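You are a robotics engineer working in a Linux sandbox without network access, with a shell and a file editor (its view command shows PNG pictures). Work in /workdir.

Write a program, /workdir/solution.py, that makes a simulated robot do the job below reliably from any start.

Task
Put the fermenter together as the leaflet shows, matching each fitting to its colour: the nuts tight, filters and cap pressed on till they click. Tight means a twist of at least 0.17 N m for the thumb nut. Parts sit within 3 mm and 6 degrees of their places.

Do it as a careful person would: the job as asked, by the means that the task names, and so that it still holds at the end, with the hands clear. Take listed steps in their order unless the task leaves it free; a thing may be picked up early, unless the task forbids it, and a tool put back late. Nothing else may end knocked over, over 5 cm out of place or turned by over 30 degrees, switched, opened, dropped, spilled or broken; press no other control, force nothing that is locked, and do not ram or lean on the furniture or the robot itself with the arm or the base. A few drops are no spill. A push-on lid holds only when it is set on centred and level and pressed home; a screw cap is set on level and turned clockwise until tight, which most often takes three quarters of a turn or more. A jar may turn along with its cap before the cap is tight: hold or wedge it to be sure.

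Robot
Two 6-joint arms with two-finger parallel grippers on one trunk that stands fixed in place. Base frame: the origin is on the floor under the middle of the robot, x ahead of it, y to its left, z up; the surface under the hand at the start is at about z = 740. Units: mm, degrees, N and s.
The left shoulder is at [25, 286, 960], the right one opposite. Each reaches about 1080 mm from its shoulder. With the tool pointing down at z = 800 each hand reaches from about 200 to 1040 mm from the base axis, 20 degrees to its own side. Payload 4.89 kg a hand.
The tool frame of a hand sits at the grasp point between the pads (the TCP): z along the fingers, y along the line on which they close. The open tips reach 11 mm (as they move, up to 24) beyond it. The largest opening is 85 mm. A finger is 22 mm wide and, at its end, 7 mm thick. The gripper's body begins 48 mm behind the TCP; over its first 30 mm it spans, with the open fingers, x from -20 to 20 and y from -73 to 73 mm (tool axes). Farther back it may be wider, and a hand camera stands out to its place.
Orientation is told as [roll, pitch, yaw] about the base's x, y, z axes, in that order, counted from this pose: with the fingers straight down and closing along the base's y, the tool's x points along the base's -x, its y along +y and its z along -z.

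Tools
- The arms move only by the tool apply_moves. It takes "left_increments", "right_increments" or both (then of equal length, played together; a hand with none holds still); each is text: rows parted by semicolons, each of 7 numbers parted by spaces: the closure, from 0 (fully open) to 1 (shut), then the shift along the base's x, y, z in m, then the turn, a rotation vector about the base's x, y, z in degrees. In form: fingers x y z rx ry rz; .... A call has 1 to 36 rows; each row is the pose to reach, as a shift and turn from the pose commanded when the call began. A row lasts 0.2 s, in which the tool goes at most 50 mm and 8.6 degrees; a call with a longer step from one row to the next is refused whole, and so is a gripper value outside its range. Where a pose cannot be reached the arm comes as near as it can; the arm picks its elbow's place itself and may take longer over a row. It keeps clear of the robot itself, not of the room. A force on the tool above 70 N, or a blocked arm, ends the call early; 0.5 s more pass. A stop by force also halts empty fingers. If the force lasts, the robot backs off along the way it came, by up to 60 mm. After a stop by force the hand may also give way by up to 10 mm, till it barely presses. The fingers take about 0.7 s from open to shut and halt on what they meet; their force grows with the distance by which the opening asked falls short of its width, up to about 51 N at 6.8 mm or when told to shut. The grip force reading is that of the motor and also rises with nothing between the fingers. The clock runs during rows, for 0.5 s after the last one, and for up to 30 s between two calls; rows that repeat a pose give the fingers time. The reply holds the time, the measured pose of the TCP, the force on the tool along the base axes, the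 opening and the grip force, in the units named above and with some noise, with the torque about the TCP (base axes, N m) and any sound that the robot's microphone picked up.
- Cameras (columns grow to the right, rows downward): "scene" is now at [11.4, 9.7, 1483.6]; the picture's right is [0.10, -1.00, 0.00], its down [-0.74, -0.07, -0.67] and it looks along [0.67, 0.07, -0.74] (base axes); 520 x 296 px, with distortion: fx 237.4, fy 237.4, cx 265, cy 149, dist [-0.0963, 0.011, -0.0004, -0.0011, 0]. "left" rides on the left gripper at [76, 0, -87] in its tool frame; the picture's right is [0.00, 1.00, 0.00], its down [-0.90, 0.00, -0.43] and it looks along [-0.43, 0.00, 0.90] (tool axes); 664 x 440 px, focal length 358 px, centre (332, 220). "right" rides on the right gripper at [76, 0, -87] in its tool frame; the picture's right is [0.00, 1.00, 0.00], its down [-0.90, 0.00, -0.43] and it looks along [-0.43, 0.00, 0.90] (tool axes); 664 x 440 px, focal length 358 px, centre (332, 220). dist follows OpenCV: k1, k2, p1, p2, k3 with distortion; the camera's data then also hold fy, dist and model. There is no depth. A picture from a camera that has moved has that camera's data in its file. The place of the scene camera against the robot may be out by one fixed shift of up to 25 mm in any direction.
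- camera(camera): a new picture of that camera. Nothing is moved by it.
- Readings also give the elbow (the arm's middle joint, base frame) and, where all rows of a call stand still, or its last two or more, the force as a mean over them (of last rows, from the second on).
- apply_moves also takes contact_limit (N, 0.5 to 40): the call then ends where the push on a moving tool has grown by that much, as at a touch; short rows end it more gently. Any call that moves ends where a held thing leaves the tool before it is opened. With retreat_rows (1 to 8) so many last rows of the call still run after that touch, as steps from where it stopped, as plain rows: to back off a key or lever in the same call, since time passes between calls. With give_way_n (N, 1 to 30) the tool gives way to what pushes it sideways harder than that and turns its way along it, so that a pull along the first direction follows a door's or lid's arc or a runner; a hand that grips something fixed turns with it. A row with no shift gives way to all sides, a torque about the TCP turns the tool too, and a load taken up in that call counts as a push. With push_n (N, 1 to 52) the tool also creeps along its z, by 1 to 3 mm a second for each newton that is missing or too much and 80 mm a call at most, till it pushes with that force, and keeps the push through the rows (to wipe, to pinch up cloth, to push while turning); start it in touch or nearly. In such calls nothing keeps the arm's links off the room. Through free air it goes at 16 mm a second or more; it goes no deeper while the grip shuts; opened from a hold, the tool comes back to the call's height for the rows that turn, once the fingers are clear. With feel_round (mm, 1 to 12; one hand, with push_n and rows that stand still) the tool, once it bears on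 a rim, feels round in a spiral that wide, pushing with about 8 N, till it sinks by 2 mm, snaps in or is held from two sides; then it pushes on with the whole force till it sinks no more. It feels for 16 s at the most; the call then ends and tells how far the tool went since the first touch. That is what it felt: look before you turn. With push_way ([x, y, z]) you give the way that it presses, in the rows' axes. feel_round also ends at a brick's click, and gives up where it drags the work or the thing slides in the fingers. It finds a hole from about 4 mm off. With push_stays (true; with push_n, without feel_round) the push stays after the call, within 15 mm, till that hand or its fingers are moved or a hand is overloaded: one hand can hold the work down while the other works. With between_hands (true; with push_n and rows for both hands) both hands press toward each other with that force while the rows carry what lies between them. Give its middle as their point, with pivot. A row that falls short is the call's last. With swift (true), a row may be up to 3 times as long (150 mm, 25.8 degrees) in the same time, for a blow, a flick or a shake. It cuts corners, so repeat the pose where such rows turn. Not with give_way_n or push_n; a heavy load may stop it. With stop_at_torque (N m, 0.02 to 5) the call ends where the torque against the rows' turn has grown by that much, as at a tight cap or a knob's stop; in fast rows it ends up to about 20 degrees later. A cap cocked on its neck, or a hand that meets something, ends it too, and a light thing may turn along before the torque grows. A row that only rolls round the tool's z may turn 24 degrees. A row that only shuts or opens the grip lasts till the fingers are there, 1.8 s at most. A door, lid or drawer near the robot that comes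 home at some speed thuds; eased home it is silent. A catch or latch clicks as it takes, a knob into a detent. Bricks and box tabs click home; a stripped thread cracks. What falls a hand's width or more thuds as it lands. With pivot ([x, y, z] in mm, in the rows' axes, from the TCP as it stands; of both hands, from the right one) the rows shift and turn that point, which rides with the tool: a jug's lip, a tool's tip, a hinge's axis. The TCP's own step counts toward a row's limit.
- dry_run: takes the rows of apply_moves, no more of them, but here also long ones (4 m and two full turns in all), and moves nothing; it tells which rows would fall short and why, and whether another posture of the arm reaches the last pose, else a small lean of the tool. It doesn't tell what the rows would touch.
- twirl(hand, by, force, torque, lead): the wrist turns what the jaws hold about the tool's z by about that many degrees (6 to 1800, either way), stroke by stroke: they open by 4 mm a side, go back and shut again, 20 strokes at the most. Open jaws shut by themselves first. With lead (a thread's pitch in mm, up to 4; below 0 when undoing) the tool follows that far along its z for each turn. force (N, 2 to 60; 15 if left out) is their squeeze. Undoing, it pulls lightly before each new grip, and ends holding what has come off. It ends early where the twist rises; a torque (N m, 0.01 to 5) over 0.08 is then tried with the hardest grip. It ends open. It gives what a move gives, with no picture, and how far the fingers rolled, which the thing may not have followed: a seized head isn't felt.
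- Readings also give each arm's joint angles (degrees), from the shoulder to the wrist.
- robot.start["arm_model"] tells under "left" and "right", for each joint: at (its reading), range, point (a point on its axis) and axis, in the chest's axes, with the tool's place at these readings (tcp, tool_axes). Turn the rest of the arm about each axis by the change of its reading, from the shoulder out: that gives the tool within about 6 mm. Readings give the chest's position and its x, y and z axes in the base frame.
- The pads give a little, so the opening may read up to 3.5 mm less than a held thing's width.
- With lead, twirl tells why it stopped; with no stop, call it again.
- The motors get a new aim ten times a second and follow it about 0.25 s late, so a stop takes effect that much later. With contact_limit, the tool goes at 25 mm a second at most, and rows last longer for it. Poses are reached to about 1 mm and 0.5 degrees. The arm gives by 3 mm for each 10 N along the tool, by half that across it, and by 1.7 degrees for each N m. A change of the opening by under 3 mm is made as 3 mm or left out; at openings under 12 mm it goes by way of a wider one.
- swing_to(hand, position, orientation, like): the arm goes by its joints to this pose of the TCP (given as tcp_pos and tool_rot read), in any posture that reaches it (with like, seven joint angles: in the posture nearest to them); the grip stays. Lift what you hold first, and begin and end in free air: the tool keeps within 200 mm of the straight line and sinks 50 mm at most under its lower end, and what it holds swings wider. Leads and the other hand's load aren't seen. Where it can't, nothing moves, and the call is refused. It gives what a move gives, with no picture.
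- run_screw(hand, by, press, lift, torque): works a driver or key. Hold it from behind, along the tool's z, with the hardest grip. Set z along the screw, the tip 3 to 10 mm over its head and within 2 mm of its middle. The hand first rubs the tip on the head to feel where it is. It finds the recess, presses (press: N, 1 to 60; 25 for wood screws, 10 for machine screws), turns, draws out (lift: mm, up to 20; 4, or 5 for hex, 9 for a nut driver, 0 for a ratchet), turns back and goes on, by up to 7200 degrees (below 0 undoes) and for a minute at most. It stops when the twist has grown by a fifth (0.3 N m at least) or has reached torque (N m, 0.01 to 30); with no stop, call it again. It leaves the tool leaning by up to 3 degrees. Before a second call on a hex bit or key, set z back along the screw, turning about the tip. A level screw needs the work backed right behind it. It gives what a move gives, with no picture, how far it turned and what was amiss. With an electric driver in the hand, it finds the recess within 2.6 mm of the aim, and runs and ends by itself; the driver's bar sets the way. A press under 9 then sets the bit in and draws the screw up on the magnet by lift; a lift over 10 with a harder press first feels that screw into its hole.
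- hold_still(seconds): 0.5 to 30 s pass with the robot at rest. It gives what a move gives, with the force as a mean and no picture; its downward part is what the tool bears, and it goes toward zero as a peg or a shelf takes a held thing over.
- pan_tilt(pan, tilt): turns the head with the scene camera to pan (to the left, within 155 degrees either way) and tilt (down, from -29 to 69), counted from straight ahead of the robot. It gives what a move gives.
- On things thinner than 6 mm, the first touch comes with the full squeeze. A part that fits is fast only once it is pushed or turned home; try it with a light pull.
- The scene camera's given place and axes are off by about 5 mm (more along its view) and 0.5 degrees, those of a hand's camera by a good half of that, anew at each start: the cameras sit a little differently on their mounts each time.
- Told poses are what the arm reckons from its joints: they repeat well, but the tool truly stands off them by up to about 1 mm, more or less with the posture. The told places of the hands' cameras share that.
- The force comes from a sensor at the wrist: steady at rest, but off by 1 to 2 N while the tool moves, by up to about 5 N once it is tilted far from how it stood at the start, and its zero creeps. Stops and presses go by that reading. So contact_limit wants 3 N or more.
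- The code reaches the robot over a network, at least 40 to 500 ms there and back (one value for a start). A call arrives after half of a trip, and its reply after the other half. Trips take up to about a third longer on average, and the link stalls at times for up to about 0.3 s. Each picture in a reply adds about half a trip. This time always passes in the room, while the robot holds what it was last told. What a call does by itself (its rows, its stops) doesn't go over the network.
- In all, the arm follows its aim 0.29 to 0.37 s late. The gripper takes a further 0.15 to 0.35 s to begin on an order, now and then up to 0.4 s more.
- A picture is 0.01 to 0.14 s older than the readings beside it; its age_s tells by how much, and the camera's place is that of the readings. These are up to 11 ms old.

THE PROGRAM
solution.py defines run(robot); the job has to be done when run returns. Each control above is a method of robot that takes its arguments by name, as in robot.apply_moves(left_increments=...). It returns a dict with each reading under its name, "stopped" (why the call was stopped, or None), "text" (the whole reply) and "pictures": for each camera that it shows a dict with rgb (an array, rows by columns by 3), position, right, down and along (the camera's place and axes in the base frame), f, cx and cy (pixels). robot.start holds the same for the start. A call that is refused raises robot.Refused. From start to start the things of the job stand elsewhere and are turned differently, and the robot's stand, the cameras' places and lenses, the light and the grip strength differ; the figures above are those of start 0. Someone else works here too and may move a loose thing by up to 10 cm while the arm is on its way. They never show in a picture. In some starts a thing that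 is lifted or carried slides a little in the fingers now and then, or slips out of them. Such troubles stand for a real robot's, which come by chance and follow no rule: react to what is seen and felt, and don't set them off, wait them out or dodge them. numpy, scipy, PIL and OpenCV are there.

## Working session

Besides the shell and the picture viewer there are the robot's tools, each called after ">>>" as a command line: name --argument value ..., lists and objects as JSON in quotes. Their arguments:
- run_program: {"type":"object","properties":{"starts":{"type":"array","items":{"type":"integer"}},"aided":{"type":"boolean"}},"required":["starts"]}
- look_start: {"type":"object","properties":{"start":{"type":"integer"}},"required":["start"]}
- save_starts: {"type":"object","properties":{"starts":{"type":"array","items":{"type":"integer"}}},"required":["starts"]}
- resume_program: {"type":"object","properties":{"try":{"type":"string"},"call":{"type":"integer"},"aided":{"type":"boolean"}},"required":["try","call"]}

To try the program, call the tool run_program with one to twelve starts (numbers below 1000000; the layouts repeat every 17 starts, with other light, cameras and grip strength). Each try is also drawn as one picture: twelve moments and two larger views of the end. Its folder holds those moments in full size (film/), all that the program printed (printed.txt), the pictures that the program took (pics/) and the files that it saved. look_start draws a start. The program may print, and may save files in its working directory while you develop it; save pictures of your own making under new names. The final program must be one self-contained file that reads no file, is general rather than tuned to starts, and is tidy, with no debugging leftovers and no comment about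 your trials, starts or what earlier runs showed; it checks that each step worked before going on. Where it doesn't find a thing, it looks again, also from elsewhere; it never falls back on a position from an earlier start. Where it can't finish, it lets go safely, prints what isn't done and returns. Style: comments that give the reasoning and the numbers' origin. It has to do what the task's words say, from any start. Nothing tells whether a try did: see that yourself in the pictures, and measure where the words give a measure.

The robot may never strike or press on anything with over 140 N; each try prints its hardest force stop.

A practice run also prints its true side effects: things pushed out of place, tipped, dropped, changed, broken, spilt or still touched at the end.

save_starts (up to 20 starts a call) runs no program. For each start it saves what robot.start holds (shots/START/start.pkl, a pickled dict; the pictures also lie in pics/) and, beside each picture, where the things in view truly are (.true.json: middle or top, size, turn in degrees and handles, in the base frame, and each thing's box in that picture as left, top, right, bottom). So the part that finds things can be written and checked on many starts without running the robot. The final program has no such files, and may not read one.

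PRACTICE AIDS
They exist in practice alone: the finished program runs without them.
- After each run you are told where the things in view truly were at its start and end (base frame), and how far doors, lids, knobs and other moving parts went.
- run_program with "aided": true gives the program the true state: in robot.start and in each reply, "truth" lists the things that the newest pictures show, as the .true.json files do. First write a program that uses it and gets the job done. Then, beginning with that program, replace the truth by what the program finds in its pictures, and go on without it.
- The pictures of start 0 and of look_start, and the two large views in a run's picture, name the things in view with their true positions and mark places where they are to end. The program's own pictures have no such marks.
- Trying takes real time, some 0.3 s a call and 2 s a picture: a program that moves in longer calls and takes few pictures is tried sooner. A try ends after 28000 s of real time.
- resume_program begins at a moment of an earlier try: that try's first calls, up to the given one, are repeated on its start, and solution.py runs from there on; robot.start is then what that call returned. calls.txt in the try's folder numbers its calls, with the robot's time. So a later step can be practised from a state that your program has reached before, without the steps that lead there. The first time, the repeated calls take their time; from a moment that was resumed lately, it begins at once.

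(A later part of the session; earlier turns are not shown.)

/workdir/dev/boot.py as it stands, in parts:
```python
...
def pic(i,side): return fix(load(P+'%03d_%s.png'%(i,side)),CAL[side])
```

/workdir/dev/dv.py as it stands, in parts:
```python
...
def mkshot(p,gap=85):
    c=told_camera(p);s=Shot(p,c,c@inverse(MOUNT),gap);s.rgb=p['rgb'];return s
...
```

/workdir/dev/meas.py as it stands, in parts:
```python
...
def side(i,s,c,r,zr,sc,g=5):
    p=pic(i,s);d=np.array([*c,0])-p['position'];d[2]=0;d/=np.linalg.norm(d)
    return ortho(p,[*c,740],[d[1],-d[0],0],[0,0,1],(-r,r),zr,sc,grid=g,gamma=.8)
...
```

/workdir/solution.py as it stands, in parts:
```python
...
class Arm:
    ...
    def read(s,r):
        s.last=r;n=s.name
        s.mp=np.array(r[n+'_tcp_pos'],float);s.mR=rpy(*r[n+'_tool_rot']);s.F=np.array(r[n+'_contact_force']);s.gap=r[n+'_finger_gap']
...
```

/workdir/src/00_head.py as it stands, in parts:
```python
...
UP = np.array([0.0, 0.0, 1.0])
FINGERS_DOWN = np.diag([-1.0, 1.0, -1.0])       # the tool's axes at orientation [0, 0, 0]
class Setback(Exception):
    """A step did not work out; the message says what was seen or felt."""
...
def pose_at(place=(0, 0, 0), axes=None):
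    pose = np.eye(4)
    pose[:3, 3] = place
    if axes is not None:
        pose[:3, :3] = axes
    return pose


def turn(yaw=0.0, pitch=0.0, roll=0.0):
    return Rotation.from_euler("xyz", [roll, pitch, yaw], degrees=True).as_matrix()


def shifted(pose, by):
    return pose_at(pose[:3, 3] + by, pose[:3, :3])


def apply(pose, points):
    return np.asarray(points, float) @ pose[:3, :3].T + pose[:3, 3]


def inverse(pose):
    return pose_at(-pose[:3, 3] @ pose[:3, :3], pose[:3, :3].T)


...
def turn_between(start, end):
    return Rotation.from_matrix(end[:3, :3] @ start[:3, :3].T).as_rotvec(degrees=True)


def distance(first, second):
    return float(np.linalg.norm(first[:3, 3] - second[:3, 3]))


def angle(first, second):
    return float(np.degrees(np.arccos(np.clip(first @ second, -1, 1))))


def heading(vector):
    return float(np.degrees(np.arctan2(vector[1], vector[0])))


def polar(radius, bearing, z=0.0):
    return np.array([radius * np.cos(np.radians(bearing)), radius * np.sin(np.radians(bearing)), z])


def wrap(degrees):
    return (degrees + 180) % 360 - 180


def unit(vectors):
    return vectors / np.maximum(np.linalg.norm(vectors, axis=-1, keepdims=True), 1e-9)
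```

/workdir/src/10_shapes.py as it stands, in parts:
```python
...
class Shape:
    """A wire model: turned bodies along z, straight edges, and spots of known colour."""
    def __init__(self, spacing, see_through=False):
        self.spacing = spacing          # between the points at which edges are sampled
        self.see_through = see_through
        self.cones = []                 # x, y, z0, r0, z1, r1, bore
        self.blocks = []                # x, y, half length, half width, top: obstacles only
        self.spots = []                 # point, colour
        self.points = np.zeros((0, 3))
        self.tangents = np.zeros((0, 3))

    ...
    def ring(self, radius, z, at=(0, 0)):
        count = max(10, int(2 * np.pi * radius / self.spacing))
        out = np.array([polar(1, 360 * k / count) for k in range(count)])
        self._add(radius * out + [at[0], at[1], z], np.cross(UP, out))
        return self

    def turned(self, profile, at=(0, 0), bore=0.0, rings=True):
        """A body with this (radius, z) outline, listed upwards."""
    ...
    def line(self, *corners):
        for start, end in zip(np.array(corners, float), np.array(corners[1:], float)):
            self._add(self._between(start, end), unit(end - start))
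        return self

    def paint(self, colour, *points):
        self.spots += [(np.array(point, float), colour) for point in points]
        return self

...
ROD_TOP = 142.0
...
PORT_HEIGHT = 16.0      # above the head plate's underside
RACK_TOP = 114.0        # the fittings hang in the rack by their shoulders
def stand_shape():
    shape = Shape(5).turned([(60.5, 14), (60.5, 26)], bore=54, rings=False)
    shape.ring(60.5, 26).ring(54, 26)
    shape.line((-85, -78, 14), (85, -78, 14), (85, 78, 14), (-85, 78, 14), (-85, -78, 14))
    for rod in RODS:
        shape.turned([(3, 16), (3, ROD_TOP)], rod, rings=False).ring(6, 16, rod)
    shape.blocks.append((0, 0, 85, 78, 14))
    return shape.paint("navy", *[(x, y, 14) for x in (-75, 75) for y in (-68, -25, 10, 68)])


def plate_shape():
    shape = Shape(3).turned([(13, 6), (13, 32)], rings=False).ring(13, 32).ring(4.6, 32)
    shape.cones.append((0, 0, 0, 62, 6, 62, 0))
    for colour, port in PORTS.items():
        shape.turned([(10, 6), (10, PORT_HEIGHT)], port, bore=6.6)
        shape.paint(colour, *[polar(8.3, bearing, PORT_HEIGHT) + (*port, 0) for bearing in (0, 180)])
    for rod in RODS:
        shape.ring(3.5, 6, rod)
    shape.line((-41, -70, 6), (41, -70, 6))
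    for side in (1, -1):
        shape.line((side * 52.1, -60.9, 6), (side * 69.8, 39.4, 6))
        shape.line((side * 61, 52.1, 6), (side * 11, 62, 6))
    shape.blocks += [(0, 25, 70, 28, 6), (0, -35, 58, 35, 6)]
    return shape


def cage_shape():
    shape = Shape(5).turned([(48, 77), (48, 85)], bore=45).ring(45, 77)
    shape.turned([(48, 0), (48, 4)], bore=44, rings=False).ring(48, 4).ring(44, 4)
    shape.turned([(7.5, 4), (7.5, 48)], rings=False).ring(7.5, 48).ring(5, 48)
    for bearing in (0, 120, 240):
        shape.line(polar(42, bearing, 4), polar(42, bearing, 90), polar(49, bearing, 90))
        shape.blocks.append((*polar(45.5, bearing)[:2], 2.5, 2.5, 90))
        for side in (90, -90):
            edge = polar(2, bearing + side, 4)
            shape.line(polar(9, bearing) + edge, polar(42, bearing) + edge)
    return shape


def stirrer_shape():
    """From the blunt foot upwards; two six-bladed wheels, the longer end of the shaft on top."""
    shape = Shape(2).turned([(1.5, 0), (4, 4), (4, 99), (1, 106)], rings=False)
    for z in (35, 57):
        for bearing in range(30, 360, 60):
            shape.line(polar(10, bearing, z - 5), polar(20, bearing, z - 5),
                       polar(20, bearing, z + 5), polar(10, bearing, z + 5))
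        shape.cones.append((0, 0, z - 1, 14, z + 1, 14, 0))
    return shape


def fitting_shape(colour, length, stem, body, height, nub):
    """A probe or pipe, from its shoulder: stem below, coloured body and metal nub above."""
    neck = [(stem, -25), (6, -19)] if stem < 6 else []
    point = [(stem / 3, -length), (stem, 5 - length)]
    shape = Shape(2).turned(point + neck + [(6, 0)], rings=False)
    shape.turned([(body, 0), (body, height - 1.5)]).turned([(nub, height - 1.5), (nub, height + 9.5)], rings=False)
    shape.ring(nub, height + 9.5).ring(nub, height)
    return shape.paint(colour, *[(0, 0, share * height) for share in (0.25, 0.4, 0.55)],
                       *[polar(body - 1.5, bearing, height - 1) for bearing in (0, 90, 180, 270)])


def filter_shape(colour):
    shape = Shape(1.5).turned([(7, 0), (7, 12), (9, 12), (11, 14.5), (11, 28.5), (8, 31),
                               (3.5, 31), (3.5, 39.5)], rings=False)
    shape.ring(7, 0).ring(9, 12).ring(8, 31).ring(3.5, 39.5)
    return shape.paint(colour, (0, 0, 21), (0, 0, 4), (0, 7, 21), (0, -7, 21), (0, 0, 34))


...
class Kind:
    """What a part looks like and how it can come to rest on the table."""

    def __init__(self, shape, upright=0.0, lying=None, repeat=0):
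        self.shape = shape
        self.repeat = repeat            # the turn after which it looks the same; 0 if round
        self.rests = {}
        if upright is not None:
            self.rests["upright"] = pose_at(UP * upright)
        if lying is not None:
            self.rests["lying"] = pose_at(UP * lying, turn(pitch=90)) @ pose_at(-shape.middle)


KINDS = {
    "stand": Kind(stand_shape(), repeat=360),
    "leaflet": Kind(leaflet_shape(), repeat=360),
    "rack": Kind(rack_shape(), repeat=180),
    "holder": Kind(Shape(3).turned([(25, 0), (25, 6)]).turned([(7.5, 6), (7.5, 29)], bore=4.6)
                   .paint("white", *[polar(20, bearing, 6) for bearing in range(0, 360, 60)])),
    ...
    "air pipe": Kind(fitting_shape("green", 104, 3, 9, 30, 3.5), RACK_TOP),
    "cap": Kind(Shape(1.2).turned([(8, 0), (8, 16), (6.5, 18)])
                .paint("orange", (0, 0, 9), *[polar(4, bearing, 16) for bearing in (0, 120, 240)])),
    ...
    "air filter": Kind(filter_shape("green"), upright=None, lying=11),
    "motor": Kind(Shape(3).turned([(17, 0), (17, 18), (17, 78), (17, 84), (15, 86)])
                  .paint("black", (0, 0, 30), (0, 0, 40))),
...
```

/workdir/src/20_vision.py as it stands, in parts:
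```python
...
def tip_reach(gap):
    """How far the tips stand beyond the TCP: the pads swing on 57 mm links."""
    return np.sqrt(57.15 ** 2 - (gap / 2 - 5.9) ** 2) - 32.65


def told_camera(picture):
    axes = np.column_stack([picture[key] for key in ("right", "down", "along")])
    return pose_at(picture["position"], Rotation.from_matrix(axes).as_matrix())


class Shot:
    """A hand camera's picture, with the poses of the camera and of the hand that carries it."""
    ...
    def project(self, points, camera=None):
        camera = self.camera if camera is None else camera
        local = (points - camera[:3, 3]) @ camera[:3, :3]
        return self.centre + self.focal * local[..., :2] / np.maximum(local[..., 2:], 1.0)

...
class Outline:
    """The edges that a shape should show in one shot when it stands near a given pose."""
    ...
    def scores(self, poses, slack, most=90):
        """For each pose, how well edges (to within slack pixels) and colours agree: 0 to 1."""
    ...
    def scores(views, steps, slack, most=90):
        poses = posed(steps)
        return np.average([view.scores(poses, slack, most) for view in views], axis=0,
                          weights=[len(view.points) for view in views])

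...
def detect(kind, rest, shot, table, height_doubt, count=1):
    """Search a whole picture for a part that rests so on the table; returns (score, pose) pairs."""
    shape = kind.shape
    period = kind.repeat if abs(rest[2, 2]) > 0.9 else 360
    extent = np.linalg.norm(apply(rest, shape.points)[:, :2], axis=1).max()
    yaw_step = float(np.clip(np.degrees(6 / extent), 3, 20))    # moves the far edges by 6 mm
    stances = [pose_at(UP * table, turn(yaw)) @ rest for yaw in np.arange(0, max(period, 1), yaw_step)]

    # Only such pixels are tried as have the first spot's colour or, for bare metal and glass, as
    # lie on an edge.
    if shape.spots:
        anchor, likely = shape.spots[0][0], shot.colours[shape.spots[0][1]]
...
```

View /workdir/v/a.png

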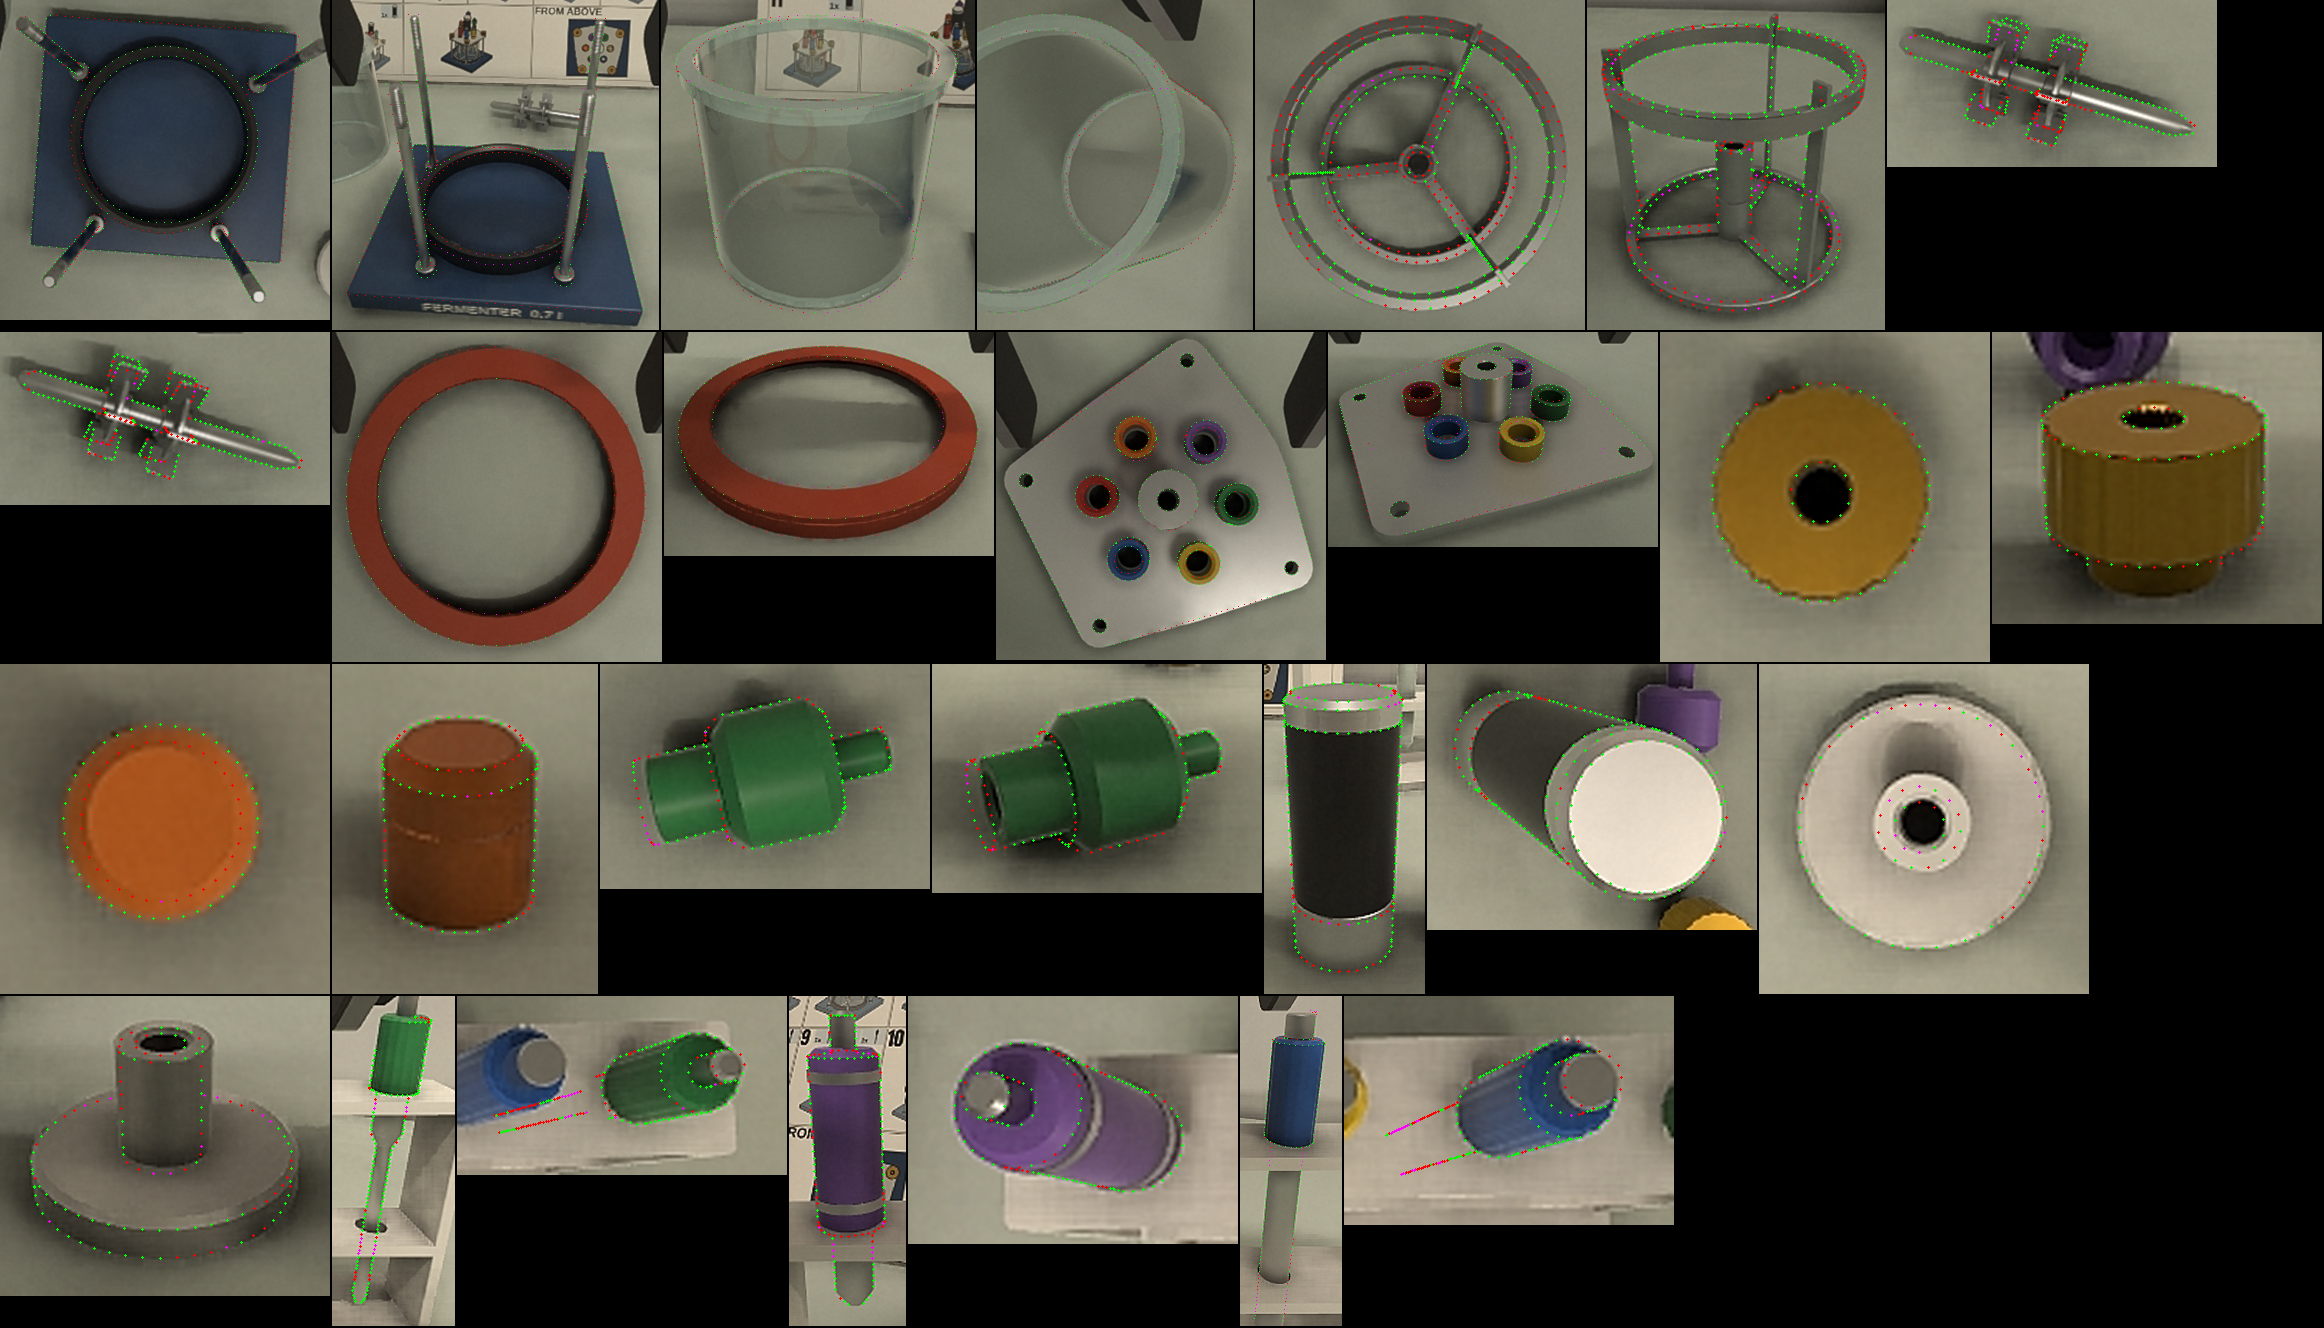

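```bash
cd /workdir/dev; cat > t2.py <<'E'
from dv import *
import boot
from scipy.ndimage import maximum_filter
S=lambda i:mkshot(boot.pic(i,'left' if i<75 else 'right'))
def rings(name,sh,pose,rr,zr,n=8):
    rs=np.arange(*rr,0.1);zs=np.arange(*zr,0.2);out=np.array([polar(1,a) for a in range(0,360,6)])
    X=apply(pose,rs[:,None,None,None]*out+zs[None,:,None,None]*UP);T=np.cross(UP,out)@pose[:3,:3].T
    tot=0
    for s in sh:
        p=s.project(X);t=unit(s.project(X+.1*T)-p);nn=t[...,::-1]*(1,-1)
        a=(p+.5*nn).astype(np.float32).reshape(len(rs),-1,2);b=(p-.5*nn).astype(np.float32).reshape(len(rs),-1,2)
        g=cv2.remap(s.image,a[...,0],a[...,1],cv2.INTER_CUBIC)-cv2.remap(s.image,b[...,0],b[...,1],cv2.INTER_CUBIC)
        tot=tot+np.sqrt(np.sqrt((g**2).mean(2))).reshape(len(rs),len(zs),-1).mean(2)
    pk=np.argwhere(tot==maximum_filter(tot,(15,11)));pk=sorted(pk,key=lambda k:-tot[tuple(k)])[:n]
    print(name,' '.join('(%.1f,%.1f|%.1f)'%(rs[i],zs[j],tot[i,j]/len(sh)) for i,j in pk))
if __name__=='__main__':
  P=lambda x,y,yaw=0:pose_at((x,y,740.2),turn(yaw))
  st=P(724,82.1,-94.2);sh=[S(i) for i in (5,10,15)]
  rings('stand',sh,st,(48,68),(10,40))
  rings('foot',sh,st@pose_at((*RODS[1],0)),(3,9),(10,30),3);rings('foot',sh,st@pose_at((*RODS[3],0)),(3,9),(10,30),3)
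  rings('rodtop',sh,st@pose_at((*RODS[3],0)),(1,5),(130,150),3)
  for z in np.arange(14,22,1.):
      s=Shape(5).line((-85, -78, z), (85, -78, z), (85, 78, z), (-85, 78, z), (-85, -78, z));print(z,[round(Outline(s,st,x).scores(st[None],1,400)[0],2) for x in sh])
  rings('vessel',[S(i) for i in (30,24,10,5,15)],P(821.9,242.8),(45,60),(85,105));rings('vessel',[S(i) for i in (30,24,10,5)],P(821.9,242.8),(45,60),(-3,10))
  sh=[S(i) for i in (35,40,45)];c=P(822.2,465.2)
  rings('cage',sh,c,(40,52),(70,92));rings('cage',sh,c,(40,52),(-2,10));rings('hub',sh,c,(2,10),(40,55),4)
  rings('gasket',[S(66),S(71),S(5)],P(627.7,305.4),(44,64),(-2,13))
  sh=[S(i) for i in (50,55,60)];c=P(629.76,487.86,-153.1)
  rings('boss',sh,c,(3,15),(25,36),3)
  for k in ('yellow','blue','green'): rings(k,sh,c@pose_at((*PORTS[k],0)),(5,12),(3,20),5)
  rings('hole',sh,c@pose_at((*RODS[0],0)),(2,6),(3,9),2)
  rings('nut',[S(i) for i in (97,102,107,111)],P(538.95,-180.4),(2,14),(-2,20))
  rings('cap',[S(77),S(82)],P(608.16,-424),(4,10),(-2,20))
  rings('motor',[S(107),S(111),S(102)],P(596.5,-125.4),(12,19),(70,90),4);rings('motor',[S(107),S(111),S(116),S(102)],P(596.5,-125.4),(12,19),(-2,25),4)
  rings('holder',[S(107),S(111),S(116),S(121)],P(633.3,-50.5),(3,27),(-2,32))
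E
python3 t2.py
```

```text
stand (59.9,35.0|2.8) (54.0,32.4|2.7) (56.7,30.4|2.6) (57.2,16.2|2.5) (55.6,38.6|2.5) (51.0,35.0|2.3) (53.9,19.6|2.3) (52.6,39.8|2.2)
foot (5.9,24.6|4.5) (3.1,26.0|3.2) (3.9,17.2|3.1)
foot (5.9,24.6|4.5) (3.0,20.6|4.0) (3.0,25.6|3.7)
rodtop (1.9,141.6|4.3) (3.1,131.2|2.9) (3.2,134.8|2.8)
14.0 [np.float32(0.6), np.float32(0.35), np.float32(0.26)]
15.0 [np.float32(0.71), np.float32(0.43), np.float32(0.3)]
16.0 [np.float32(0.72), np.float32(0.5), np.float32(0.44)]
17.0 [np.float32(0.74), np.float32(0.58), np.float32(0.6)]
18.0 [np.float32(0.73), np.float32(0.68), np.float32(0.7)]
19.0 [np.float32(0.69), np.float32(0.65), np.float32(0.64)]
20.0 [np.float32(0.58), np.float32(0.51), np.float32(0.58)]
21.0 [np.float32(0.46), np.float32(0.33), np.float32(0.44)]
vessel (49.8,99.8|1.6) (56.9,100.2|1.6) (56.7,94.4|1.5) (48.2,95.0|1.3) (49.5,94.8|1.3) (53.9,92.6|1.3) (48.4,97.8|1.3) (57.3,97.2|1.2)
vessel (53.0,3.6|2.3) (52.1,0.6|2.3) (48.8,3.8|2.2) (50.0,6.0|2.1) (48.0,-3.0|1.3) (59.9,9.4|1.0) (59.7,6.8|1.0)
cage (44.8,84.2|3.2) (44.7,77.0|3.2) (48.4,84.8|2.9) (47.2,75.4|2.9) (42.2,86.8|2.7) (43.4,82.0|2.5) (41.5,89.4|2.4) (45.9,72.8|2.2)
cage (44.9,6.2|3.5) (46.3,-1.0|2.7) (45.7,2.2|2.6) (48.8,6.0|2.6) (49.2,2.4|2.3) (42.1,-1.8|2.2) (41.5,3.0|2.0) (51.9,3.0|1.9)
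hub (4.0,46.8|4.6) (6.2,48.6|3.5) (6.2,44.8|3.0) (4.2,43.4|2.8)
gasket (60.9,10.0|3.4) (48.8,10.0|3.2) (52.5,-2.0|2.4) (62.3,5.8|2.4) (62.9,3.8|2.4) (44.6,5.0|2.3) (63.7,2.2|2.3) (46.2,7.0|2.1)
boss (4.6,32.2|6.1) (4.9,27.2|3.7) (12.8,32.2|3.2)
yellow (6.2,15.0|4.9) (10.0,16.2|4.3) (7.7,16.6|3.4) (10.0,6.8|3.1) (7.0,18.8|3.0)
blue (9.9,16.0|3.9) (6.2,15.0|3.6) (9.9,6.6|3.2) (7.9,17.0|2.9) (10.4,11.8|2.8)
green (9.9,16.2|3.8) (6.1,15.0|3.5) (10.0,7.0|3.2) (10.5,11.4|2.8) (8.5,5.0|2.7)
hole (3.5,6.4|6.2) (2.3,3.0|3.2)
nut (3.3,17.4|6.5) (11.7,17.6|4.3) (12.1,6.2|2.8) (3.6,-2.0|2.7) (3.3,12.2|2.6) (3.4,4.8|2.5) (12.2,12.0|2.4) (3.3,9.2|2.4)
cap (8.0,16.0|3.5) (6.0,17.6|3.3) (8.2,11.0|3.0) (8.8,0.6|3.0) (7.8,18.8|2.6) (8.9,-1.6|2.5) (6.9,-1.0|2.3) (6.4,9.0|1.8)
motor (15.0,85.8|4.5) (17.1,78.0|3.9) (17.0,83.6|3.0) (12.0,78.4|2.9)
motor (16.9,20.0|3.7) (16.9,-0.4|2.0) (14.7,-1.0|1.8) (12.0,1.2|1.7)
holder (4.2,28.8|7.1) (4.0,31.8|5.1) (8.9,29.4|4.6) (25.9,6.0|4.4) (4.7,5.0|3.6) (4.3,20.2|3.5) (9.7,8.2|3.3) (9.1,23.4|3.3)
```

```bash
cd /workdir; python3 - <<'E'
import re
f='src/10_shapes.py';s=open(f).read()
def rep(a,b):
    global s
    assert a in s,a
    s=s.replace(a,b)
rep('''turned([(60.5, 14), (60.5, 26)], bore=54, rings=False)
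    shape.ring(60.5, 26).ring(54, 26)
    shape.line((-85, -78, 14), (85, -78, 14), (85, 78, 14), (-85, 78, 14), (-85, -78, 14))''','''turned([(60, 18), (60, 35)], bore=54, rings=False).ring(60, 35)
    shape.line((-85, -78, 18), (85, -78, 18), (85, 78, 18), (-85, 78, 18), (-85, -78, 18))''')
rep('shape.turned([(3, 16), (3, ROD_TOP)], rod, rings=False).ring(6, 16, rod)','shape.turned([(3, 24.5), (3, ROD_TOP)], rod, rings=False).ring(6, 24.5, rod)')
rep('(0, 0, 85, 78, 14)','(0, 0, 85, 78, 18)');rep('(x, y, 14) for','(x, y, 18) for')
rep('shape.turned([(10, 6), (10, PORT_HEIGHT)], port, bore=6.6)','shape.turned([(10, 6), (10, PORT_HEIGHT)], port, bore=7.8, rings=False)\n        shape.ring(10, 6.5, port).ring(10, PORT_HEIGHT, port).ring(6.2, 14.8, port)')
rep('''shape = Shape(5).turned([(48, 77), (48, 85)], bore=45).ring(45, 77)
    shape.turned([(48, 0), (48, 4)], bore=44, rings=False).ring(48, 4).ring(44, 4)
    shape.turned([(7.5, 4), (7.5, 48)], rings=False).ring(7.5, 48).ring(5, 48)''','''shape = Shape(4).turned([(48.5, 77), (48.5, 85)], bore=44.8).ring(44.8, 77)
    shape.turned([(49, 0), (49, 6)], bore=44.8, rings=False).ring(49, 6).ring(44.8, 6)
    shape.turned([(7.5, 6), (7.5, 49)], bore=6.2, rings=False).ring(7.5, 49).ring(4.1, 47)''')
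rep('polar(42, bearing, 4), polar(42, bearing, 90)','polar(42, bearing, 6), polar(42, bearing, 90)')
rep('polar(2, bearing + side, 4)','polar(3, bearing + side, 4)')
rep('for z in (35, 57):','for z in (37, 59):')
rep('shape.cones.append((0, 0, z - 1, 14, z + 1, 14, 0))','shape.cones += [(0, 0, z - 1, 13.5, z + 1, 13.5, 0), (0, 0, z - 5, 6, z + 5, 6, 0)]\n        shape.bulk.append((0, 0, z - 5, 20, z + 5, 20, 0))')
rep("        self.blocks = []  ","        self.bulk = []                  # more such cones that are obstacles only\n        self.blocks = []  ")
rep('''[(7, 0), (7, 12), (9, 12), (11, 14.5), (11, 28.5), (8, 31),
                               (3.5, 31), (3.5, 39.5)], rings=False)
    shape.ring(7, 0).ring(9, 12).ring(8, 31).ring(3.5, 39.5)''','''[(7, 0), (7, 11), (9, 11), (11, 13.5), (11, 27), (8, 29.5),
                               (3.5, 29.5), (3.5, 38)], rings=False)
    shape.ring(7, 0).ring(9, 11).ring(8, 29.5).ring(3.5, 38)''')
rep('[(8, 0), (8, 16), (6.5, 18)]','[(8, 0), (8, 16), (6, 18)]');rep('(17, 18), (17, 78)','(17, 20), (17, 78)')
rep('turned([(25, 0), (25, 6)]).turned([(7.5, 6), (7.5, 29)], bore=4.6)','turned([(26, 0), (26, 6)]).turned([(9, 6), (9, 29.5)], bore=4.3)')
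a=s.index('def fitting_shape');b=s.index('def filter_shape')
s=s[:a]+s[b:]
rep('''

KINDS = {''','''

def fitting(colour, length, stem, body, height, nub):
    """A probe or pipe, from its shoulder: stem below, coloured body and metal nub above."""
    def head():
        shape = Shape(2).turned([(body, 0), (body, height - 1.5)])
        shape.turned([(nub, height), (nub, height + 9.5)])
        return shape.paint(colour, *[(0, 0, share * height) for share in (0.4, 0.25, 0.55)],
                           *[polar(body - 1.5, bearing, height - 1) for bearing in (0, 90, 180, 270)])

    neck = [(stem, -25), (6, -19)] if stem < 6 else []
    whole = head().turned([(stem / 3, -length), (stem, 5 - length), *neck, (6, 0)], rings=False)
    return Kind(whole, upright=RACK_TOP, lying=body, head=head())


KINDS = {''')
s=re.sub(r'Kind\(fitting_shape\((.*?)\), RACK_TOP\)',r'fitting(\1)',s)
rep('lying=None, repeat=0):\n        self.shape = shape\n','lying=None, repeat=0, head=None):\n        self.shape = shape\n        self.head = head or shape       # what shows of it while its stem is in a hole\n')
rep('''@ pose_at(-shape.middle)
''','''@ pose_at(-shape.middle)

    def looks(self, pose):
        """The model of what shows of it when it rests in this pose."""
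        return self.head if pose[2, 2] > 0.9 else self.shape
''')
open(f,'w').write(s)
f='src/20_vision.py';s=open(f).read()
rep('    shape = kind.shape\n','    shape = kind.looks(rest)\n')
open(f,'w').write(s)
E
cat > src/30_arm.py <<'E'


# -------------------------------------------------------------------------------------- arms

WIDEST = 85.0           # the fingers' largest opening


@lru_cache(maxsize=None)
def hand_balls(gap):
    """The hand as balls (x, y, z, radius) in tool axes; on the fingers they are mere points."""
    tip, pad = tip_reach(gap), gap / 2
    balls = [(x, pad + y, tip - up, 0) for x in (-11, -5.5, 0, 5.5, 11) for y in (0, 7)
             for up in (0, 4, 9, 15, 22, 30, 37)]
    balls += [(x, pad + 13, tip - up, 0) for x in (-7, 0, 7) for up in (6, 12, 20, 28, 36)]
    knuckle = np.array([pad + 25, tip - 49])
    elbow = np.array([55 + gap / 12, -62 - gap / 4])
    for share in np.linspace(0, 1, 5):
        balls += [(x, *(knuckle + share * (elbow - knuckle)), 7) for x in (-9, 0, 9)]
        balls += [(x * (8 + 6 * share), pad + 7 + share * (6 - pad), tip - 44 - share * 45, 7) for x in (-1, 1)]
    balls += [(x, -y, z, radius) for x, y, z, radius in balls]
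    balls += [(0, y, -60, 14) for y in (-12, 0, 12)]                        # palm
    balls += [(0, 0, z, 44) for z in (-115, -150, -190)]                    # body
    balls += [(-42, y, z, 18) for y in (-9, 9) for z in (-88, -108)]        # box on its back
    balls += [(77, 0, -92, 23), (52, 0, -105, 14)]                          # camera and its stalk
    return np.array(balls)


class Arm:
    """One arm with its hand and camera."""

    def __init__(self, robot, side):
        self.robot, self.side = robot, side
        model = robot.start["arm_model"][side]
        points, axes = np.array(model["point"]), np.array(model["axis"])
        self.shoulder = points[0] + robot.start["chest position"]
        self.upper, self.fore = (np.linalg.norm(np.cross(points[end] - points[start], axes[1]))
                                 for start, end in ((1, 3), (3, 4)))
        self.offset = (points[6] - points[0]) @ axes[1]         # of the wrist from the arm's plane
        self.link = abs((points[6] - points[5]) @ axes[5])
        self.length = abs((model["tcp"] - points[5]) @ axes[6])
        self._read(robot.start)
        self.aim = self.pose            # the commanded pose, from which rows are counted
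        self.asked_gap = WIDEST
        self.mount = inverse(self.pose) @ told_camera(robot.start["pictures"][side])
        self.camera_error = np.eye(4)   # from the told camera pose to the true one
        self.home = pose_at((430, 1.15 * self.shoulder[1], 1100), FINGERS_DOWN)

    def _read(self, reply):
        roll, pitch, yaw = reply[self.side + "_tool_rot"]
        self.pose = pose_at(reply[self.side + "_tcp_pos"], turn(yaw, pitch, roll) @ FINGERS_DOWN)
        self.force = np.array(reply.get(self.side + "_mean force", reply[self.side + "_contact_force"]))
        self.torque = np.array(reply[self.side + "_ft_torque"])
        self.gap = reply[self.side + "_finger_gap"]

    # -- what the arm can reach

    def _wrist(self, pose):
        """Bearing of the arm's plane, and the wrist's three joints from the hand inwards."""
        outer = pose[:3, 3] - self.length * pose[:3, 2]
        out = outer - self.shoulder
        bearing = heading(out) - np.degrees(np.arcsin(np.clip(self.offset / np.hypot(*out[:2]), -1, 1)))
        across = polar(1, bearing + 90)
        middle = outer - self.link * unit(np.cross(pose[:3, 2], across))
        return bearing, np.array([outer, middle, middle - self.offset * across])

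    def slack(self, pose):
        """How much farther the arm could stretch; negative where the pose is not to be had."""
        _, (outer, middle, inner) = self._wrist(pose)
        stretch = np.linalg.norm(inner - self.shoulder)
        spin = angle(unit(middle - outer), pose[:3, 0])         # the last joint turns 170 at most
        if spin > 163 or stretch < 220 or min(outer[0], middle[0]) < 190:       # folded up, or at the trunk
            return -100.0
        return self.upper + self.fore - 8 - stretch             # the model is good to 6 mm

    def bearing(self, place):
        """The yaw at which a hand that points down at this place has its last joint centred."""
        return self._wrist(pose_at(place, FINGERS_DOWN))[0]

    def balls(self, pose, gap):
        """Hand, wrist and forearm as balls in the base frame."""
        hand = hand_balls(round(gap))
        joints = self._wrist(pose)[1]
        # The elbow is always bent upwards, so the line to the shoulder is the forearm's worst case.
        forearm = joints[2] + np.outer((70, 140, 210), unit(self.shoulder + 80 * UP - joints[2]))
        links = np.vstack([joints, (joints[1] + joints[2]) / 2, forearm])
        return np.vstack([np.c_[apply(pose, hand[:, :3]), hand[:, 3]], np.c_[links, np.full(len(links), 62)]])

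    def between(self, start, goal, shares):
        """Poses on the way: turning the way round that the wrist allows, and drawn in to stay in reach."""
        angles = []
        for pose in (start, goal):
            roll, pitch, yaw = Rotation.from_matrix(pose[:3, :3] @ FINGERS_DOWN).as_euler("xyz", degrees=True)
            bearing = self._wrist(pose)[0]
            angles.append(np.array([bearing + wrap(yaw - bearing), pitch, roll]))
        least = min(0, self.slack(start), self.slack(goal))
        poses = []
        for share in shares:
            pose = pose_at(start[:3, 3] + share * (goal[:3, 3] - start[:3, 3]),
                           turn(*angles[0] + share * (angles[1] - angles[0])) @ FINGERS_DOWN)
            poses.append(self.within_reach(pose, least) if share < 1 else goal)
        return poses

    def within_reach(self, pose, least=0.0):
        for _ in range(3):
            bearing, joints = self._wrist(pose)
            excess = np.linalg.norm(joints[2] - self.shoulder) - (self.upper + self.fore - 8 - least)
            pose = shifted(pose, polar(-1.1 * max(excess, 0), bearing))
        return pose

    # -- moving

    def play(self, poses, gap=None, **options):
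        """Go through these poses, one a row; returns the last reply."""
        self.asked_gap = self.asked_gap if gap is None else float(np.clip(gap, 0, WIDEST))
        poses = list(poses)
        while True:
            rows = []
            for pose in poses[:36]:
                rows.append([1 - self.asked_gap / WIDEST, *(pose[:3, 3] - self.aim[:3, 3]) / 1000,
                             *turn_between(self.aim, pose)])
                if np.linalg.norm(rows[-1][4:]) > 120:          # rotation vectors flip at 180
                    break
            text = "; ".join(" ".join(f"{value:.5f}" for value in row) for row in rows)
            reply = self.robot.apply_moves(**{self.side + "_increments": text}, **options)
            self._read(reply)
            self.aim, poses = poses[len(rows) - 1], poses[len(rows):]
            if reply["stopped"] or "short" in reply["text"]:
                self.aim = self.pose
                return reply
            if not poses:
                return reply

    def rows(self, start, goal, pace=45.0):
        """Rows that set off and arrive gently, within the limits of 50 mm and 8.6 degrees a row."""
        shares = np.linspace(0, 1, 41)
        fine = [start] + self.between(start, goal, shares[1:])
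        effort = np.cumsum([0] + [max(distance(a, b) / pace, np.linalg.norm(turn_between(a, b)) / 7, 1e-6)
                                  for a, b in zip(fine, fine[1:])])
        speeds = [1.0] if effort[-1] < 0.3 else [0.4] + [1.0] * int(np.ceil(effort[-1] - 0.8)) + [0.4]
        marks = np.cumsum(speeds)[:-1] / sum(speeds) * effort[-1]
        return self.between(start, goal, np.interp(marks, effort, shares)) + [goal]

    def move(self, *goals, gap=None, pace=45.0):
        """Move through free air."""
        stations = (self.aim,) + goals
        reply = self.play([pose for start, goal in zip(stations, goals) for pose in self.rows(start, goal, pace)], gap)
        if reply["stopped"] or distance(self.pose, goals[-1]) > 6:
            self.aim = self.pose
            raise Setback(f"the {self.side} hand did not arrive: {reply['stopped'] or 'out of reach'}")

    def settle(self, goal):
        """Arrive closely: the joints stick by about half a millimetre, so the rest is made up."""
        self.move(goal)
        for _ in range(3):
            miss = goal[:3, 3] - self.pose[:3, 3]
            if np.hypot(*miss[:2]) < 0.35:
                break
            self.play([shifted(self.aim, 0.8 * miss)])

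    def feel(self, by, limit, step=5.0):
        """Shift the hand until the push has grown by limit; tells whether it met something."""
        count = int(np.ceil(np.linalg.norm(by) / step))
        poses = [shifted(self.aim, np.multiply(by, (k + 1) / count)) for k in range(count)]
        return self.play(poses, contact_limit=limit)["stopped"] is not None

    def grip(self, gap):
        self.play([self.aim] * 3, gap)

    def shoot(self):
        self.play([self.aim])           # a picture is a little older than its pose: be at rest
        picture = self.robot.camera(camera=self.side)["pictures"][self.side]
        told = told_camera(picture)
        return Shot(picture, told @ self.camera_error, told @ inverse(self.mount), self.gap)

    def viewpoint(self, target, axes, range_, off_centre=(0, 0)):
        """The pose with these tool axes from which the camera has the target in view."""
        camera = pose_at(axes=axes) @ self.mount
        sight = camera[:3, :3] @ unit(np.array([*off_centre, 1.0]))
        return pose_at(target - range_ * sight - camera[:3, 3], axes)


def tool_axes(yaw, lean=0.0):
    """Fingers leaning out towards the bearing yaw; the camera is on the opposite side."""
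    return turn(yaw, -lean) @ FINGERS_DOWN
E
cat src/00_head.py src/10_shapes.py src/20_vision.py src/30_arm.py - > solution.py <<'E'
def run(robot):
    import sys
    sys.stdout=open('log.txt','w',buffering=1)
    arms=[Arm(robot,'left'),Arm(robot,'right')]
    found=[]
    for a,y in zip(arms,(270,-270)):
        a.move(pose_at((540,y,1090),tool_axes(0,-10)))
        found+=detect(KINDS['stand'],np.eye(4),a.shoot(),740,8)
    print(found)
    st=max(found,key=lambda f:f[0])[1][:3,3]
    for a,views in zip(arms,([(-170,380),(60,330),(60,0)],[(-170,-330),(60,-300),(-170,-50)])):
        o=arms[1] if a is arms[0] else arms[0]
        o.move(o.home)
        for dx,dy in views:
            p=np.array([max(st[0]+dx,400),st[1]+dy,1070])
            g=a.within_reach(pose_at(p,tool_axes(a.bearing(p),-10)))
            try: a.move(g)
            except Setback as e: print(e,g,a.pose)
            a.shoot()
    import json;json.dump(robot.start['truth'],open('truth.json','w'))
E
```

```text
(no output)
```

>>> run_program --starts '[3,7,11,14]' --aided true

```text
start 3: the program ran to its end; ended at 36 s after 26 calls; force stops 0; side effects: none; picture: runs/007_start3/film.png
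truly, at the start (base frame, mm): fermenter stand middle [680.0, 185.0, 807.0], turned -86.0 degrees; glass vessel middle [702.0, 382.0, 786.0], turned -150.0 degrees; baffle cage middle [822.0, 558.0, 781.0], turned -48.0 degrees; stirrer middle [452.0, 247.0, 753.0], turned 98.0 degrees; gasket middle [542.0, 361.0, 741.0], turned -87.0 degrees; head plate middle [517.0, 513.0, 752.0], turned 3.0 degrees; exhaust cooler middle [778.0, 47.0, 867.0], turned -88.0 degrees; acidity probe middle [780.0, 3.0, 826.0], turned -88.0 degrees; sampling pipe middle [782.0, -41.0, 828.0], turned -88.0 degrees; temperature probe middle [783.0, -85.0, 825.0], turned -88.0 degrees; oxygen probe middle [785.0, -129.0, 826.0], turned -88.0 degrees; air pipe middle [787.0, -173.0, 818.0], turned -88.0 degrees; stirrer motor middle [569.0, -195.0, 779.0], turned -12.0 degrees; thumb nut middle [596.0, -77.0, 745.0], turned -109.0 degrees; thumb nut middle [722.0, -157.0, 745.0], turned -1.0 degrees; thumb nut middle [628.0, -270.0, 745.0], turned 34.0 degrees
truly, at the end (base frame, mm): fermenter stand middle [680.0, 185.0, 807.0], turned -86.0 degrees; glass vessel middle [702.0, 382.0, 786.0], turned -150.0 degrees; baffle cage middle [822.0, 558.0, 781.0], turned -48.0 degrees; stirrer middle [452.0, 247.0, 753.0], turned 98.0 degrees; gasket middle [542.0, 361.0, 741.0], turned -87.0 degrees; head plate middle [517.0, 513.0, 752.0], turned 3.0 degrees; exhaust cooler middle [778.0, 47.0, 867.0], turned -88.0 degrees; acidity probe middle [780.0, 3.0, 826.0], turned -88.0 degrees; sampling pipe middle [782.0, -41.0, 828.0], turned -88.0 degrees; temperature probe middle [783.0, -85.0, 825.0], turned -88.0 degrees; oxygen probe middle [785.0, -129.0, 826.0], turned -88.0 degrees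; air pipe middle [787.0, -173.0, 818.0], turned -88.0 degrees; stirrer motor middle [569.0, -195.0, 779.0], turned -12.0 degrees; thumb nut middle [596.0, -77.0, 745.0], turned -109.0 degrees; thumb nut middle [722.0, -157.0, 745.0], turned -1.0 degrees; thumb nut middle [628.0, -270.0, 745.0], turned 34.0 degrees

start 7: the program crashed; ended at 7 s after 6 calls; force stops 0; side effects: none; picture: runs/007_start7/film.png
truly, at the start (base frame, mm): fermenter stand middle [831.0, -63.0, 802.0], turned 77.0 degrees; glass vessel middle [879.0, 165.0, 781.0], turned -77.0 degrees; baffle cage middle [1007.0, 362.0, 776.0], turned 110.0 degrees; stirrer middle [681.0, 184.0, 748.0], turned -159.0 degrees; gasket middle [706.0, 195.0, 736.0], turned -81.0 degrees; head plate middle [738.0, 387.0, 747.0], turned -8.0 degrees; exhaust cooler middle [817.0, -211.0, 862.0], turned -97.0 degrees; acidity probe middle [812.0, -255.0, 821.0], turned -97.0 degrees; sampling pipe middle [807.0, -299.0, 823.0], turned -97.0 degrees; temperature probe middle [802.0, -343.0, 820.0], turned -97.0 degrees; oxygen probe middle [797.0, -386.0, 821.0], turned -97.0 degrees; air pipe middle [792.0, -430.0, 813.0], turned -97.0 degrees; stirrer motor middle [635.0, -366.0, 774.0], turned -93.0 degrees; thumb nut middle [608.0, -192.0, 740.0], turned -80.0 degrees; thumb nut middle [483.0, -368.0, 740.0], turned 173.0 degrees; thumb nut middle [680.0, 26.0, 740.0], turned -168.0 degrees
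truly, at the end (base frame, mm): fermenter stand middle [831.0, -63.0, 802.0], turned 77.0 degrees; glass vessel middle [879.0, 165.0, 781.0], turned -77.0 degrees; baffle cage middle [1007.0, 362.0, 776.0], turned 110.0 degrees; stirrer middle [681.0, 184.0, 748.0], turned -159.0 degrees; gasket middle [706.0, 195.0, 736.0], turned -81.0 degrees; head plate middle [738.0, 387.0, 747.0], turned -8.0 degrees; exhaust cooler middle [817.0, -211.0, 862.0], turned -97.0 degrees; acidity probe middle [812.0, -255.0, 821.0], turned -97.0 degrees; sampling pipe middle [807.0, -299.0, 823.0], turned -97.0 degrees; temperature probe middle [802.0, -343.0, 820.0], turned -97.0 degrees; oxygen probe middle [797.0, -386.0, 821.0], turned -97.0 degrees; air pipe middle [792.0, -430.0, 813.0], turned -97.0 degrees; stirrer motor middle [635.0, -366.0, 774.0], turned -93.0 degrees; thumb nut middle [608.0, -192.0, 740.0], turned -80.0 degrees; thumb nut middle [483.0, -368.0, 740.0], turned 173.0 degrees; thumb nut middle [680.0, 26.0, 740.0], turned -168.0 degrees
Traceback (most recent call last):
  File "solution.py", line 804, in run
    st=max(found,key=lambda f:f[0])[1][:3,3]
       ~~~^^^^^^^^^^^^^^^^^^^^^^^^^
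ValueError: max() iterable argument is empty

start 11: the program ran to its end; ended at 39 s after 26 calls; force stops 0; side effects: none; picture: runs/007_start11/film.png
truly, at the start (base frame, mm): fermenter stand middle [672.0, 367.0, 816.0], turned 27.0 degrees; glass vessel middle [641.0, 577.0, 795.0], turned -89.0 degrees; baffle cage middle [580.0, 745.0, 790.0], turned 116.0 degrees; stirrer middle [548.0, -36.0, 763.0], turned 159.0 degrees; gasket middle [469.0, 545.0, 750.0], turned -2.0 degrees; head plate middle [399.0, 731.0, 761.0], turned 38.0 degrees; exhaust cooler middle [722.0, 188.0, 876.0], turned -81.0 degrees; acidity probe middle [729.0, 144.0, 836.0], turned -81.0 degrees; sampling pipe middle [736.0, 101.0, 837.0], turned -81.0 degrees; temperature probe middle [743.0, 57.0, 835.0], turned -81.0 degrees; oxygen probe middle [750.0, 14.0, 836.0], turned -81.0 degrees; air pipe middle [758.0, -30.0, 827.0], turned -81.0 degrees; stirrer motor middle [785.0, 240.0, 788.0], turned -172.0 degrees; thumb nut middle [505.0, 297.0, 754.0], turned 136.0 degrees; thumb nut middle [630.0, 203.0, 754.0], turned 17.0 degrees; thumb nut middle [456.0, 251.0, 754.0], turned 169.0 degrees
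truly, at the end (base frame, mm): fermenter stand middle [672.0, 367.0, 816.0], turned 27.0 degrees; glass vessel middle [641.0, 577.0, 795.0], turned -89.0 degrees; baffle cage middle [580.0, 745.0, 790.0], turned 116.0 degrees; stirrer middle [548.0, -36.0, 763.0], turned 159.0 degrees; gasket middle [469.0, 545.0, 750.0], turned -2.0 degrees; head plate middle [399.0, 731.0, 761.0], turned 38.0 degrees; exhaust cooler middle [722.0, 188.0, 876.0], turned -81.0 degrees; acidity probe middle [729.0, 144.0, 836.0], turned -81.0 degrees; sampling pipe middle [736.0, 101.0, 837.0], turned -81.0 degrees; temperature probe middle [743.0, 57.0, 835.0], turned -81.0 degrees; oxygen probe middle [750.0, 14.0, 836.0], turned -81.0 degrees; air pipe middle [758.0, -30.0, 827.0], turned -81.0 degrees; stirrer motor middle [785.0, 240.0, 788.0], turned -172.0 degrees; thumb nut middle [505.0, 297.0, 754.0], turned 136.0 degrees; thumb nut middle [630.0, 203.0, 754.0], turned 17.0 degrees; thumb nut middle [456.0, 251.0, 754.0], turned 169.0 degrees

start 14: the program ran to its end; ended at 37 s after 26 calls; force stops 0; side effects: none; picture: runs/007_start14/film.png
truly, at the start (base frame, mm): fermenter stand middle [648.0, -48.0, 820.0], turned -99.0 degrees; glass vessel middle [861.0, 55.0, 799.0], turned -101.0 degrees; baffle cage middle [963.0, 300.0, 794.0], turned -56.0 degrees; stirrer middle [585.0, 120.0, 767.0], turned 55.0 degrees; gasket middle [623.0, 181.0, 754.0], turned -134.0 degrees; head plate middle [750.0, 410.0, 765.0], turned -2.0 degrees; exhaust cooler middle [824.0, -183.0, 880.0], turned -95.0 degrees; acidity probe middle [820.0, -227.0, 839.0], turned -95.0 degrees; sampling pipe middle [816.0, -270.0, 841.0], turned -95.0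 degrees; temperature probe middle [812.0, -314.0, 838.0], turned -95.0 degrees; oxygen probe middle [807.0, -358.0, 839.0], turned -95.0 degrees; air pipe middle [803.0, -402.0, 831.0], turned -95.0 degrees; stirrer motor middle [540.0, -545.0, 792.0], turned -150.0 degrees; thumb nut middle [856.0, -76.0, 758.0], turned 28.0 degrees; thumb nut middle [542.0, -262.0, 758.0], turned 177.0 degrees; thumb nut middle [525.0, 11.0, 758.0], turned -22.0 degrees
truly, at the end (base frame, mm): fermenter stand middle [648.0, -48.0, 820.0], turned -99.0 degrees; glass vessel middle [861.0, 55.0, 799.0], turned -101.0 degrees; baffle cage middle [963.0, 300.0, 794.0], turned -56.0 degrees; stirrer middle [585.0, 120.0, 767.0], turned 55.0 degrees; gasket middle [623.0, 181.0, 754.0], turned -134.0 degrees; head plate middle [750.0, 410.0, 765.0], turned -2.0 degrees; exhaust cooler middle [824.0, -183.0, 880.0], turned -95.0 degrees; acidity probe middle [820.0, -227.0, 839.0], turned -95.0 degrees; sampling pipe middle [816.0, -270.0, 841.0], turned -95.0 degrees; temperature probe middle [812.0, -314.0, 838.0], turned -95.0 degrees; oxygen probe middle [807.0, -358.0, 839.0], turned -95.0 degrees; air pipe middle [803.0, -402.0, 831.0], turned -95.0 degrees; stirrer motor middle [540.0, -545.0, 792.0], turned -150.0 degrees; thumb nut middle [856.0, -76.0, 758.0], turned 28.0 degrees; thumb nut middle [542.0, -262.0, 758.0], turned 177.0 degrees; thumb nut middle [525.0, 11.0, 758.0], turned -22.0 degrees
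```

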